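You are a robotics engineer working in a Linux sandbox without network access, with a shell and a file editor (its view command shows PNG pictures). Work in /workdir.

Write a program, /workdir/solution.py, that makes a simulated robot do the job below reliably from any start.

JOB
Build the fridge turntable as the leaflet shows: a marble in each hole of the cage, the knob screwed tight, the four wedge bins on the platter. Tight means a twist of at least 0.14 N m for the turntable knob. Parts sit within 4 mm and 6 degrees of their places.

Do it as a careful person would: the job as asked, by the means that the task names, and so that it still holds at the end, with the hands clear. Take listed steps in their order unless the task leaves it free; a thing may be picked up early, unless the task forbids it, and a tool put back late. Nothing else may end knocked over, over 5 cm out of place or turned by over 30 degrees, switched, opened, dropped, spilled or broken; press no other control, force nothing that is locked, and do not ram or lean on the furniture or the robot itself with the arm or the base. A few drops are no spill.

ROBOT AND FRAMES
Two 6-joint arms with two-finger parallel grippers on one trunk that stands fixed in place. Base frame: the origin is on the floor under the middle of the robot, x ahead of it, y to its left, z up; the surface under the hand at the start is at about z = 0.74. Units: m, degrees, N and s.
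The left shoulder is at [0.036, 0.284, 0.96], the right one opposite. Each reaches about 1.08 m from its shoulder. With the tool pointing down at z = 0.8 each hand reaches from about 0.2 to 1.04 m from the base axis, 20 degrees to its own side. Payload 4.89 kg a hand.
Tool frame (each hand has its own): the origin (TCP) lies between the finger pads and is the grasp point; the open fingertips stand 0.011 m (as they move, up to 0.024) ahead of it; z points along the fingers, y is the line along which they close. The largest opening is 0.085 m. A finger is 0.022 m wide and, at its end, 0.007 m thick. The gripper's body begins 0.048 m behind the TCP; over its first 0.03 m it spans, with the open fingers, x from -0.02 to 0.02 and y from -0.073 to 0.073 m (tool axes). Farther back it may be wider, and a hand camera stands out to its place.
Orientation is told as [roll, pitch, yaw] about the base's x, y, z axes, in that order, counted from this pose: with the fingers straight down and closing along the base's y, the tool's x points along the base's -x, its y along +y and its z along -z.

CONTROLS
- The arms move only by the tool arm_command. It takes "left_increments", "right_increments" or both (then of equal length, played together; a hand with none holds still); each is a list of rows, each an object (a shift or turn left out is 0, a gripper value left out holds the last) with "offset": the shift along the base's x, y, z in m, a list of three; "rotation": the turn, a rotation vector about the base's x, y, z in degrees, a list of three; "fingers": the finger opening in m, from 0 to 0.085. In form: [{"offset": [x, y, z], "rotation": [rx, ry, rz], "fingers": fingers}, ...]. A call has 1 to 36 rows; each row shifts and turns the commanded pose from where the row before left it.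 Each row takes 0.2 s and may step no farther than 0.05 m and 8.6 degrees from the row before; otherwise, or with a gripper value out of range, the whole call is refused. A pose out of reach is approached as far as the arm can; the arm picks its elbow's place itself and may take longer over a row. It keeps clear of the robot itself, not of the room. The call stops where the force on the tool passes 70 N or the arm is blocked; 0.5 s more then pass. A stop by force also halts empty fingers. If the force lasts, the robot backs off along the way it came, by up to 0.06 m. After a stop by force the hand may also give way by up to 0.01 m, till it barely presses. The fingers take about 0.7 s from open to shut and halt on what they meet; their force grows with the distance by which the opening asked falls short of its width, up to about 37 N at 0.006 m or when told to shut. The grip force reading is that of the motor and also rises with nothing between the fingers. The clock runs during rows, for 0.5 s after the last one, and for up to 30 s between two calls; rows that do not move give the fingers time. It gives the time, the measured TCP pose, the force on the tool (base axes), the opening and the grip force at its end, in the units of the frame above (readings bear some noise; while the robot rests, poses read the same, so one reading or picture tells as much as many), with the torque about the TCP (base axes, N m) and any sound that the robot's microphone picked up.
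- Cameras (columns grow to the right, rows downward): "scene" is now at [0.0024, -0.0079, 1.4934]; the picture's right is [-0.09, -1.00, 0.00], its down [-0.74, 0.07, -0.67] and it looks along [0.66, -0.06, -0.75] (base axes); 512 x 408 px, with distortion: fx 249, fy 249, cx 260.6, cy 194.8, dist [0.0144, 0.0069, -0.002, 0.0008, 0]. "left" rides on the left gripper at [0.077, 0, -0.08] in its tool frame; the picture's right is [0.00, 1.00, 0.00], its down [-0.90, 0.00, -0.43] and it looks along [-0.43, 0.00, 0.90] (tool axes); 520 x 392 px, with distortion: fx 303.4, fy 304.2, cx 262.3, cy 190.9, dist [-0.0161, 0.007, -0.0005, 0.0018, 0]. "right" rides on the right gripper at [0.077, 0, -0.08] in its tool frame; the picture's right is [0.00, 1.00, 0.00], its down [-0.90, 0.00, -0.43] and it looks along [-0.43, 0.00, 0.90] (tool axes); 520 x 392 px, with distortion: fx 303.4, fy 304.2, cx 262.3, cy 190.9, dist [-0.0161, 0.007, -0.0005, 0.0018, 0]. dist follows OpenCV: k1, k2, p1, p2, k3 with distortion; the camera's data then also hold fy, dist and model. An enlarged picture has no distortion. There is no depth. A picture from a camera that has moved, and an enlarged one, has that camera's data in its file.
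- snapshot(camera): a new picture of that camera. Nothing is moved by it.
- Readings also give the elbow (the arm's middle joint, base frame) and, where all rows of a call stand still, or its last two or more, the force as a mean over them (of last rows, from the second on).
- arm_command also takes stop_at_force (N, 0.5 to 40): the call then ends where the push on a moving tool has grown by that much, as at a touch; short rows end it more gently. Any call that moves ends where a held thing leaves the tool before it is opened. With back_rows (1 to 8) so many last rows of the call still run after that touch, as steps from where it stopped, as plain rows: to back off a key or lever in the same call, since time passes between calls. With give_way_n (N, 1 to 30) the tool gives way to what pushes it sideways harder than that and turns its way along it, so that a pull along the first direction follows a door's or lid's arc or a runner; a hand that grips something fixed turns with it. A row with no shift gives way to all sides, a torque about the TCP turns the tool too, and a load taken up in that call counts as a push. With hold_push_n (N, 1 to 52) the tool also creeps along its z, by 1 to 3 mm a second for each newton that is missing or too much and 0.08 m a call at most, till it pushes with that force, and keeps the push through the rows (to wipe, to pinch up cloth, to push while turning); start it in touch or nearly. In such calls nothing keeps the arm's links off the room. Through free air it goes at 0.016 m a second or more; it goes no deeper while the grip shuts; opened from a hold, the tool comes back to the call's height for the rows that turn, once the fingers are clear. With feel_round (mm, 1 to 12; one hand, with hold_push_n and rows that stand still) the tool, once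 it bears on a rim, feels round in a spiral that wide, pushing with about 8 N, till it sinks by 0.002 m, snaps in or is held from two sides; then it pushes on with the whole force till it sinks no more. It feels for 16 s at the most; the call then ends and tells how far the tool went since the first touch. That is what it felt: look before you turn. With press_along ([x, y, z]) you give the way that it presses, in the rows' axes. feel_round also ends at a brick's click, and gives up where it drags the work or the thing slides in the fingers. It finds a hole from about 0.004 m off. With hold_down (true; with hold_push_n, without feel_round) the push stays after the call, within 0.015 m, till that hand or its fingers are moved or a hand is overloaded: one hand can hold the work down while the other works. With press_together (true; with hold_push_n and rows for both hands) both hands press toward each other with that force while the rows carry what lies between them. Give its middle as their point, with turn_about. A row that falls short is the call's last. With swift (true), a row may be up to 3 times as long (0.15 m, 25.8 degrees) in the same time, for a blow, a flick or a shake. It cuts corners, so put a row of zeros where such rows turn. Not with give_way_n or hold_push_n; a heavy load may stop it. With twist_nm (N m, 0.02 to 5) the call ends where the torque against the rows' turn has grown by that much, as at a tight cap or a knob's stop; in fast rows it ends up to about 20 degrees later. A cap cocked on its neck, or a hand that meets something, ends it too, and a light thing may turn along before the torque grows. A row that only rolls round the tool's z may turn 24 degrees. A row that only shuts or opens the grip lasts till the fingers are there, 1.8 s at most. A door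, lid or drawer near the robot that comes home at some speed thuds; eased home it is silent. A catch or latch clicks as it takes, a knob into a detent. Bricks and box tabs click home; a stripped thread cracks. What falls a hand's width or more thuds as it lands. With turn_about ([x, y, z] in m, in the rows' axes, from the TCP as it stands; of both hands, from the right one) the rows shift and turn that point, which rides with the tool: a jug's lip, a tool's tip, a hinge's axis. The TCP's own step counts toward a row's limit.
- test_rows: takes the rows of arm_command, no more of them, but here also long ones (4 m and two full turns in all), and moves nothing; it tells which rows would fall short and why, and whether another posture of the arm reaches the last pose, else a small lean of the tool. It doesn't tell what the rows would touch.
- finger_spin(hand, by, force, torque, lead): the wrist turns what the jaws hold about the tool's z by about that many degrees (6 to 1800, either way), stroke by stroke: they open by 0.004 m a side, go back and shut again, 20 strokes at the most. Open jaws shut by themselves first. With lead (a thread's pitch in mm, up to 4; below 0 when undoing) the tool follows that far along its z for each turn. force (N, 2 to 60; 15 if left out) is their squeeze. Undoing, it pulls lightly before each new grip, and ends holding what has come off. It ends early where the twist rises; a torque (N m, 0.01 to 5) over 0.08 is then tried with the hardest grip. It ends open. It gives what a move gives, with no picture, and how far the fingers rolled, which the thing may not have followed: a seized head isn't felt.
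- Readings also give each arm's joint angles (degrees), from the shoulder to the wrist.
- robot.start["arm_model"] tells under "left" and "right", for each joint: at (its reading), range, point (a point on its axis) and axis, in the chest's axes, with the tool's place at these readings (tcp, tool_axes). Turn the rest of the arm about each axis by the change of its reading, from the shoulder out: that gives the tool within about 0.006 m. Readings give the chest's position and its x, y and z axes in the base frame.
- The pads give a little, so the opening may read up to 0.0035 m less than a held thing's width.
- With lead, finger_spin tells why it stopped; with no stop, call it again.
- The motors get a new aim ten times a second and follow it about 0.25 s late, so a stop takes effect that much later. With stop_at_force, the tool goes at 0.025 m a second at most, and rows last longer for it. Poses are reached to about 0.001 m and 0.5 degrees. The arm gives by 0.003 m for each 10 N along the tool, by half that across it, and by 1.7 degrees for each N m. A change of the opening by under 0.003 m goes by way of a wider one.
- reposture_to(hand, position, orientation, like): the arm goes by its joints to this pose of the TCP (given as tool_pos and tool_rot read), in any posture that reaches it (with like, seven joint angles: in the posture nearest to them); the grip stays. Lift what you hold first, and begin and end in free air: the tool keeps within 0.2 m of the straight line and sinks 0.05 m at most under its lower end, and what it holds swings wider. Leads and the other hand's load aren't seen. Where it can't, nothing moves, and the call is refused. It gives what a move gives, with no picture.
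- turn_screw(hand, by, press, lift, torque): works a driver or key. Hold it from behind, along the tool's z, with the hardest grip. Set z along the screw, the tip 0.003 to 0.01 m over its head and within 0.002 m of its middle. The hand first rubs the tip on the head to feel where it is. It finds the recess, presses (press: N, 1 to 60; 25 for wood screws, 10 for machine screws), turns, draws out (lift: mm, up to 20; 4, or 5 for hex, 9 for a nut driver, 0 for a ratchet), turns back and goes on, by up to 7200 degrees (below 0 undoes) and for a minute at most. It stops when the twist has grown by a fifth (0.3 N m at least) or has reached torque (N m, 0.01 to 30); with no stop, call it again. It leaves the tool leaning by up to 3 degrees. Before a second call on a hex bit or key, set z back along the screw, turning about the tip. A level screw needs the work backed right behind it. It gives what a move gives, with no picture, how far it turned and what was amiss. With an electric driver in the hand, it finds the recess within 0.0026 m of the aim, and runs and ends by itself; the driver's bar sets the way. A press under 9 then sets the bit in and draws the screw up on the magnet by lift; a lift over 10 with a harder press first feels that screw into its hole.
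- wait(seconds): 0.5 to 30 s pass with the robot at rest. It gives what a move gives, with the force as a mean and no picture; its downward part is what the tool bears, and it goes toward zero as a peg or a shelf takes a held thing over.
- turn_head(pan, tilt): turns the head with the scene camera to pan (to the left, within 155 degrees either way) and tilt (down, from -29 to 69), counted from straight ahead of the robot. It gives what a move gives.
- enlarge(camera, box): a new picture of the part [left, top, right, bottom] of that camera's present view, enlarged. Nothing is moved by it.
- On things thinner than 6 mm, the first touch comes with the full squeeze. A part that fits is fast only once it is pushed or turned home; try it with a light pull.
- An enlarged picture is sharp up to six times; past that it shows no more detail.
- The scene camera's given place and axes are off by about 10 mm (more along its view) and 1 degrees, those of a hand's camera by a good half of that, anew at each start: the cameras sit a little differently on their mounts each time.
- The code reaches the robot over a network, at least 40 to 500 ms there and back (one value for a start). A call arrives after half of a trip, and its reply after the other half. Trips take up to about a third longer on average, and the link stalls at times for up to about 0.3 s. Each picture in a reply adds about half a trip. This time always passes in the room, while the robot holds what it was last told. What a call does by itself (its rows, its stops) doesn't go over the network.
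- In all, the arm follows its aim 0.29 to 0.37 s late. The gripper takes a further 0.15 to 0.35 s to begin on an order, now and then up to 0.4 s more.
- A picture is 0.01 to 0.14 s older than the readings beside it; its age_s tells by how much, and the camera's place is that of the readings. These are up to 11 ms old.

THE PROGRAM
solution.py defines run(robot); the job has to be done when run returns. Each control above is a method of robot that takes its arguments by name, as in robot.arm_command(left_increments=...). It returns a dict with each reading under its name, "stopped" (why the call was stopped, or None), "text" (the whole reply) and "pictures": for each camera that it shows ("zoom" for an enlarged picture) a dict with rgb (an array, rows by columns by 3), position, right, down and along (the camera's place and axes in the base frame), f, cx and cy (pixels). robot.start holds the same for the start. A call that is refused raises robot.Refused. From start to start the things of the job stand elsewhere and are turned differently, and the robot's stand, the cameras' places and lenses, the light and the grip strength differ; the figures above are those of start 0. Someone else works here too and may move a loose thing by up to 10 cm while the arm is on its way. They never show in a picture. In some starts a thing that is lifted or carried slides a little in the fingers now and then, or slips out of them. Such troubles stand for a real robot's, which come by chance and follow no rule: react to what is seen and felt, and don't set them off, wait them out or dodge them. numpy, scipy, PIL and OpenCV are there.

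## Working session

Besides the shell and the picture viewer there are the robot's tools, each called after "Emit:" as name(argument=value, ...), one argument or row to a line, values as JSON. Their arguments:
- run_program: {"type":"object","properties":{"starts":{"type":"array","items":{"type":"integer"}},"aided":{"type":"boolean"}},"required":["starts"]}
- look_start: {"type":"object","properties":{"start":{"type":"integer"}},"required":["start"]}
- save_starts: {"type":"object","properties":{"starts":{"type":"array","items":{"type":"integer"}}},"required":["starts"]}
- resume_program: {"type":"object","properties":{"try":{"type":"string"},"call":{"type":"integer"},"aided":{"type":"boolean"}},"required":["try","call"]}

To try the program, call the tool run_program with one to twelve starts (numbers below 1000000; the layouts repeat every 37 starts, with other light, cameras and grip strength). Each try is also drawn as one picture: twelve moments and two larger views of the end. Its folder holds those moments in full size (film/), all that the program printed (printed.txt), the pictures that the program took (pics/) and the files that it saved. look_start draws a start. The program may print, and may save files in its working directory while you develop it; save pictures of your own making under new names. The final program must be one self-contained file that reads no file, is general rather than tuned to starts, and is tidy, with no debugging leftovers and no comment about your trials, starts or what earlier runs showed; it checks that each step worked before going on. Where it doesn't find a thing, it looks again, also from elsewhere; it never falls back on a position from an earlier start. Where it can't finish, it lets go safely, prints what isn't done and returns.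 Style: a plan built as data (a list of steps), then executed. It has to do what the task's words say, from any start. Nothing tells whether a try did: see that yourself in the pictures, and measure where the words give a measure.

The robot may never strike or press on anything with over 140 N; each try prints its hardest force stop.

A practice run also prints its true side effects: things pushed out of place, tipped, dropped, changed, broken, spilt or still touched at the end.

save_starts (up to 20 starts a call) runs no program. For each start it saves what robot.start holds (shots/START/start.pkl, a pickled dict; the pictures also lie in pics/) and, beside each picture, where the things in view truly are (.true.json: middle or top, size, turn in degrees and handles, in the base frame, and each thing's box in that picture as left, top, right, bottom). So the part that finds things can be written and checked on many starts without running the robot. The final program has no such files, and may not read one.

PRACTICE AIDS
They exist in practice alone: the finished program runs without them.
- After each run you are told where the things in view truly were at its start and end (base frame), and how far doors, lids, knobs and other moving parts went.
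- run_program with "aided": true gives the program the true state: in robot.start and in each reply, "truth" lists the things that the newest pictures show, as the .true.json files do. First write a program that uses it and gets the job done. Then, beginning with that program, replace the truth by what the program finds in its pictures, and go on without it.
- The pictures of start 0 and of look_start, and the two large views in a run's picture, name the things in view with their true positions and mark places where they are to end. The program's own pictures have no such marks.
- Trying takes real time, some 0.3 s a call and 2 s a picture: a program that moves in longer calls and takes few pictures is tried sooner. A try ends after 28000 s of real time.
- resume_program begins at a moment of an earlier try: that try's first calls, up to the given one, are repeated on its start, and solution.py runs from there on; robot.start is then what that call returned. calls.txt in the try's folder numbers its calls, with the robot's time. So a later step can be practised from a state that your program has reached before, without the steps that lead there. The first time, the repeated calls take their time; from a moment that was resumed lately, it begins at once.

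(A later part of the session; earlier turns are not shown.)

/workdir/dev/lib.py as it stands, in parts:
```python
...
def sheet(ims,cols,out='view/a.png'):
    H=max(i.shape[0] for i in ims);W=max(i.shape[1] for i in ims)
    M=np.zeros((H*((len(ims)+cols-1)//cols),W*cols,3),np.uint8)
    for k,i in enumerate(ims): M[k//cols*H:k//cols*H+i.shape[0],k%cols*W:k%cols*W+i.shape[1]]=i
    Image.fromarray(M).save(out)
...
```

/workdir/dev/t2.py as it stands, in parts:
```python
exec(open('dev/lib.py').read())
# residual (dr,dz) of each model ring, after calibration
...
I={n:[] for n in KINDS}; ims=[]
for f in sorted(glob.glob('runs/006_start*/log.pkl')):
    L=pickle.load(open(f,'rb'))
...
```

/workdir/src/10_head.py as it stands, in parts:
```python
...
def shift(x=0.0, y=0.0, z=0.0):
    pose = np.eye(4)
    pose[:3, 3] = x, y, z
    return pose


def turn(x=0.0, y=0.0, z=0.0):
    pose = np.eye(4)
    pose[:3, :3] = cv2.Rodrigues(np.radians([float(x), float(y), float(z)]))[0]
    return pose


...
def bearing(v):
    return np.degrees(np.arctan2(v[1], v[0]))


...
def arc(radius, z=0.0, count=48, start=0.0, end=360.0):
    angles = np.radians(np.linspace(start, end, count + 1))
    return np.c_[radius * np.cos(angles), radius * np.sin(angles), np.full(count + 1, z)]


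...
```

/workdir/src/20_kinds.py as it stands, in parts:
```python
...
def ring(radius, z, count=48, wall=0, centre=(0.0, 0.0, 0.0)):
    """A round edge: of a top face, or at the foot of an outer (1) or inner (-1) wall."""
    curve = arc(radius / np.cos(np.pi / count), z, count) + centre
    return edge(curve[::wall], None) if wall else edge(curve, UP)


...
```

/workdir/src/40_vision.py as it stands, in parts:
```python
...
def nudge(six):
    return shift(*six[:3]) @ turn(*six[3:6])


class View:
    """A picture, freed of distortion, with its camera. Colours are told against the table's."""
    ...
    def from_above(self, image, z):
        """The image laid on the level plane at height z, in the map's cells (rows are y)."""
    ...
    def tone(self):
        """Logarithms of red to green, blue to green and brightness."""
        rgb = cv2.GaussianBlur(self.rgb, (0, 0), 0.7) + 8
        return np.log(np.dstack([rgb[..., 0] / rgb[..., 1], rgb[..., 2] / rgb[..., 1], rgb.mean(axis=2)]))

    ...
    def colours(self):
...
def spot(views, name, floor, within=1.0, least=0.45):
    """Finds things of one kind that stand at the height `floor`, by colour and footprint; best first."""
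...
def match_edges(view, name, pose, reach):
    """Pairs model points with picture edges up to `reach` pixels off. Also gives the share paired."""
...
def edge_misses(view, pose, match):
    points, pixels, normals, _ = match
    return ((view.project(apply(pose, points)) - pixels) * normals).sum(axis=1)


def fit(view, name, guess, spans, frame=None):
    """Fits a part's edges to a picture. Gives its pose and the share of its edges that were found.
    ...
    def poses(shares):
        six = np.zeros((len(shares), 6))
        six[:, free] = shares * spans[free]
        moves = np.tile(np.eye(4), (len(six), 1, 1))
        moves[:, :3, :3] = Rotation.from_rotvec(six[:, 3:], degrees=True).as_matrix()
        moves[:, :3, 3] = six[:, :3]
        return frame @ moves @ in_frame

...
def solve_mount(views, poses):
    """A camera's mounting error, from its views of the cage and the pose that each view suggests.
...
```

View /workdir/view/a.png

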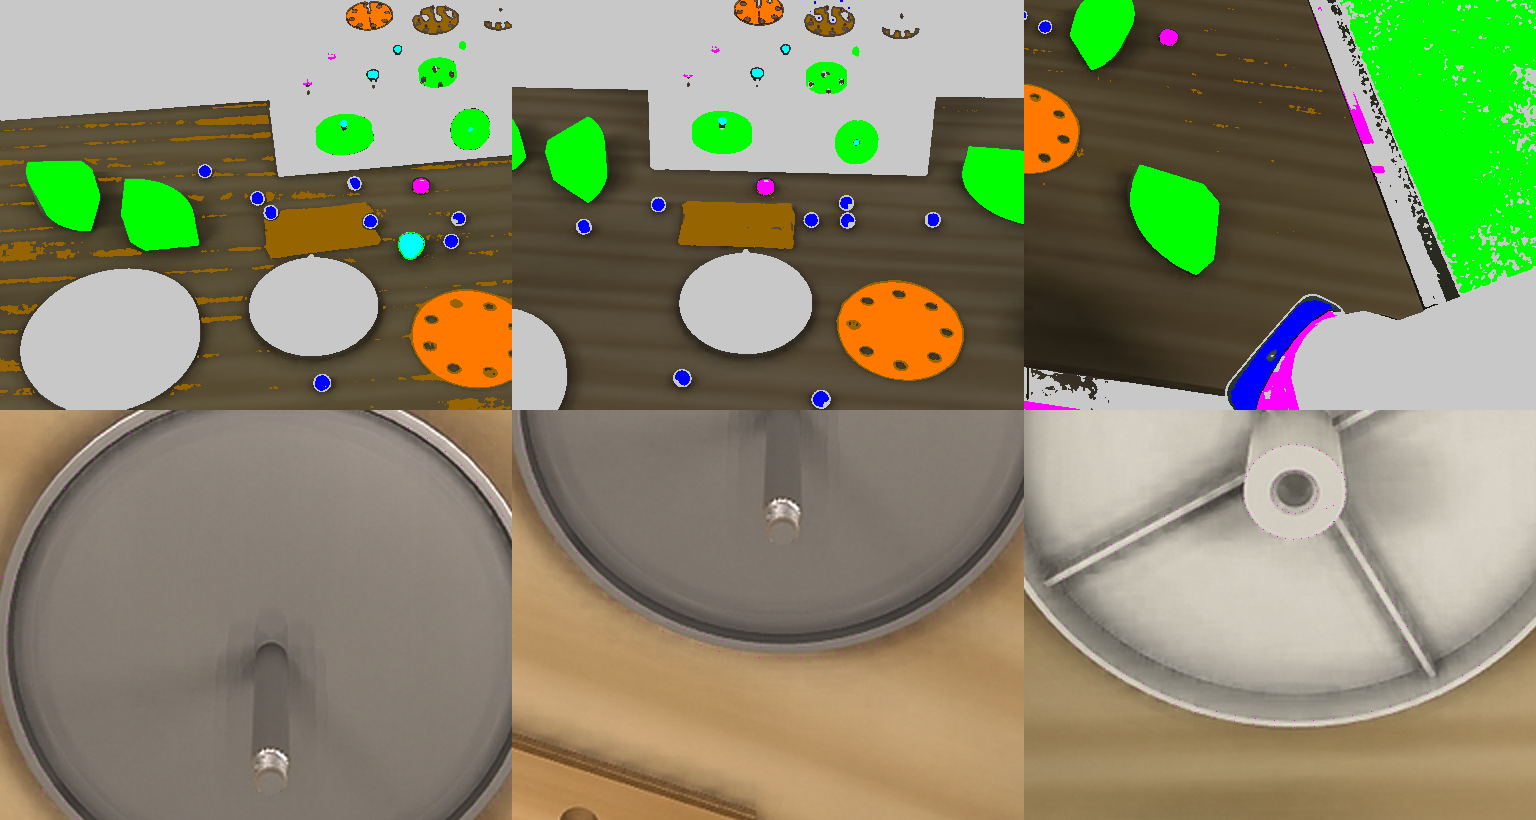

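```bash
cd /workdir && cat > dev/t3.py <<'EOF'
exec(open('dev/lib.py').read())
def cage_edges(d):
    R,t,hr,hz,hc,r1,r0=d/1000
    H=arc(hc,count=8)[:8]
    return [ring(R,t,64),ring(R,0,64,1),ring(hr,hz,32)]+[ring(r,z,20,w,h) for h in H for r,z,w in((r1,t,0),(r0,0,-1))]
ims=[]
for f in sorted(glob.glob('runs/006_start*/log.pkl')):
    L=pickle.load(open(f,'rb'))
    d=np.array([75,6.5,17,18,58,11,11.]); KINDS['cage'].edges=cage_edges(d)
    w=View([l for l in L if l['tag']=='wide'][0]['pic']); tone=np.median(w.tone[:230].reshape(-1,3),0)
    views=[View(l['pic'],None,tone) for l in L if l['tag']=='cal']; poses=[]
    for v in views:
        p,s=fit(v,'cage',spot([v],'cage',.74,least=0.3)[0].pose,[.004,.004,.02,0,0,23]); p,s=fit(v,'cage',p,[.002,.002,.004,2,2,2]); poses.append(p)
    me,cage,s=solve_mount(views,poses)
    x=np.r_[me,cage[:3,3],bearing(cage[:3,0]),d]
    def place(x):
        for v in views: v.pose=v.told_pose@nudge(x)
        return shift(*x[6:9])@turn(z=x[9])
    for it in range(3):
        KINDS['cage'].edges=cage_edges(x[10:]); A=np.vstack(KINDS['cage'].edges)[:,0]
        M=[match_edges(v,'cage',place(x),1.6) for v in views]; ID=[np.linalg.norm(m[0][:,None]-A,axis=2).argmin(1) for m in M]
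        def res(x):
            c=place(x); A=np.vstack(cage_edges(x[10:]))[:,0]
            return np.concatenate([edge_misses(v,c,(A[i],)+m[1:]) for v,m,i in zip(views,M,ID)])
        s=least_squares(res,x,loss='soft_l1',f_scale=.3,x_scale='jac'); x=s.x
    print(x[10:],(x[8]*1000).round(2),np.median(abs(s.fun)).round(2))
    v=View(L[0]['pic']); tone=np.median(v.from_above(v.tone,.74)[300:600,130:350].reshape(-1,3),0); v.table_tone=tone
    im=v.rgb.copy(); im[v.colours['table']]*=[1,.5,1]; ims.append(im[80:330].astype(np.uint8))
sheet(ims[:6],3)
EOF
python3 dev/t3.py
```

```text
[78.8   7.6  17.64 18.97 60.19 11.57 12.03] 739.0 0.14
[77.62  7.22 17.39 18.39 59.27 11.33 11.84] 739.61 0.17
[69.43  6.76 15.55 16.83 53.02 10.15 10.8 ] 740.06 0.2
[83.24  8.21 18.66 20.21 63.57 12.13 13.1 ] 738.44 0.2
[69.66  6.92 15.61 16.92 53.19 10.17 10.94] 739.76 0.19
[76.62  7.36 17.17 18.44 58.49 11.18 11.79] 739.72 0.1
[74.19  7.34 16.63 18.1  56.66 10.82 11.6 ] 739.44 0.14
[86.17  8.47 19.31 20.9  65.8  12.55 13.56] 738.35 0.18
```

View /workdir/view/a.png

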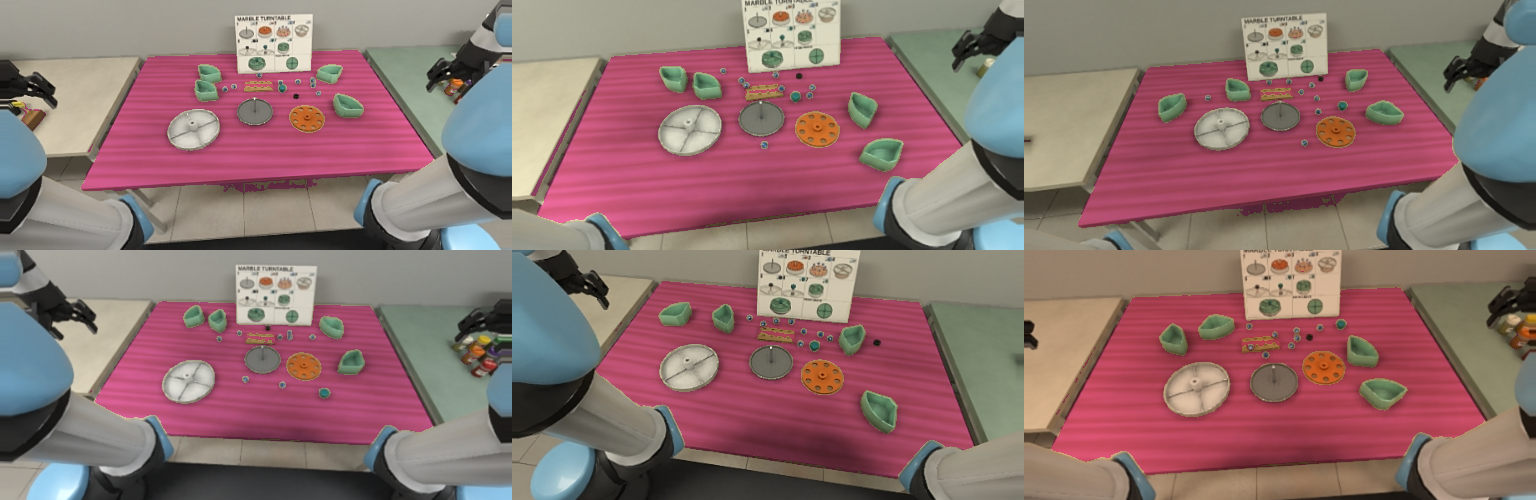

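```bash
cd /workdir && cat > dev/t3.py <<'EOF'
exec(open('dev/lib.py').read())
L=pickle.load(open('runs/006_start4/log.pkl','rb'))
v=View(L[0]['pic']); tone=np.median(v.from_above(v.tone,.74)[300:600,130:350].reshape(-1,3),0)
tiles=[View(l['pic'],None,tone) for l in L if l['tag']=='tile']
for v in tiles: print([t.middle for t in spot([v],'cage',.74,least=.2)],np.median(v.tone.reshape(-1,3),0)-tone)
print([t.middle for t in spot(tiles,'cage',.74,least=.2)])
sheet([cv2.resize(v.from_above(v.rgb,.74).astype(np.uint8),None,fx=.45,fy=.45) for v in tiles],6)
EOF
python3 dev/t3.py
```

```text
[array([ 0.62, -0.17,  0.74])] [-0.02  0.03  0.02]
[array([ 0.62, -0.17,  0.74])] [-0.01  0.01  0.01]
[] [-0.01  0.04  0.11]
[array([ 0.62, -0.17,  0.74])] [-0.03  0.04  0.01]
[array([ 0.62, -0.17,  0.74])] [-0.02  0.03  0.02]
[] [-0.02  0.04  0.1 ]
[array([ 0.62, -0.17,  0.74])]
```

View /workdir/view/a.png

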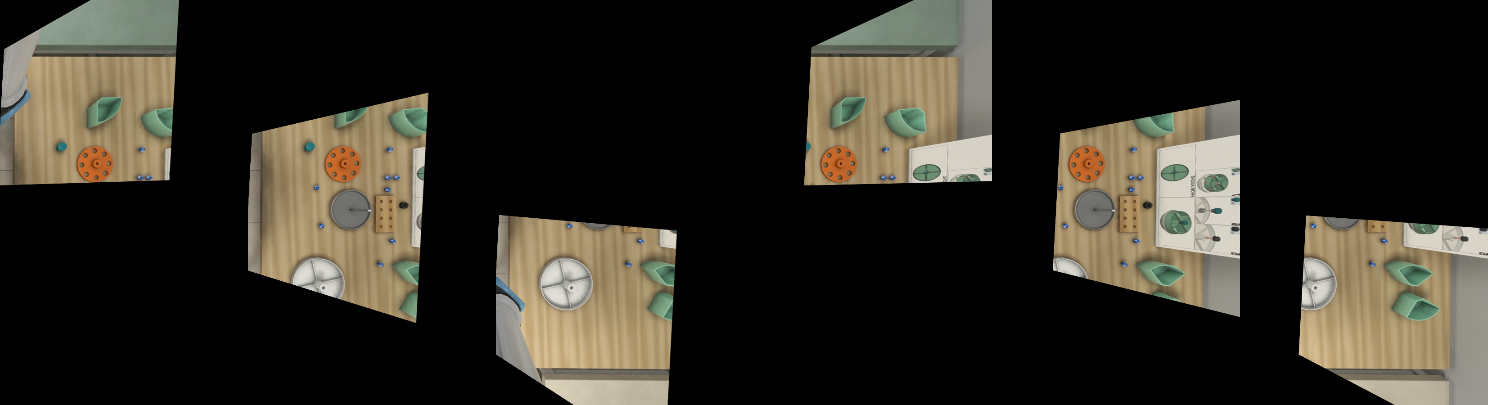

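```bash
cd /workdir && cat > dev/t3.py <<'EOF'
exec(open('dev/lib.py').read())
for s,n in((4,'cage'),(11,'spacer'),(1,'marble')):
    L=pickle.load(open(f'runs/006_start{s}/log.pkl','rb'))
    v=View(L[0]['pic']); tone=np.median(v.from_above(v.tone,.74)[300:600,130:350].reshape(-1,3),0); v.table_tone=tone
    lab,_=ndimage.label(ndimage.binary_opening(v.from_above(v.colours['table'],.74)>.5,iterations=3))
    m=lab==np.bincount(lab[lab>0]).argmax(); within=np.zeros(m.shape,np.uint8); cv2.fillConvexPoly(within,cv2.convexHull(cv2.findNonZero(m.astype(np.uint8))),1)
    tiles=[View(l['pic'],None,tone) for l in L if l['tag']=='tile']
    print(m.sum(),within.sum(),ndimage.binary_fill_holes(within).sum(),[[len(spot(tiles,n,.74,w,least=l)) for l in(.2,.3,.4,.5,.6,.7,.8)] for w in(1.,within)])
    print(np.flatnonzero(np.diff(within[:,200].astype(int))))
EOF
python3 dev/t3.py
```

```text
219852 303454 303454 [[1, 1, 1, 0, 0, 0, 0], [1, 1, 1, 0, 0, 0, 0]]
[121 823]
205053 278307 278307 [[6, 1, 1, 0, 0, 0, 0], [1, 1, 1, 0, 0, 0, 0]]
[ 78 759]
227828 310911 310911 [[22, 20, 18, 10, 6, 4, 0], [8, 8, 8, 7, 6, 4, 0]]
[ 83 771]
```

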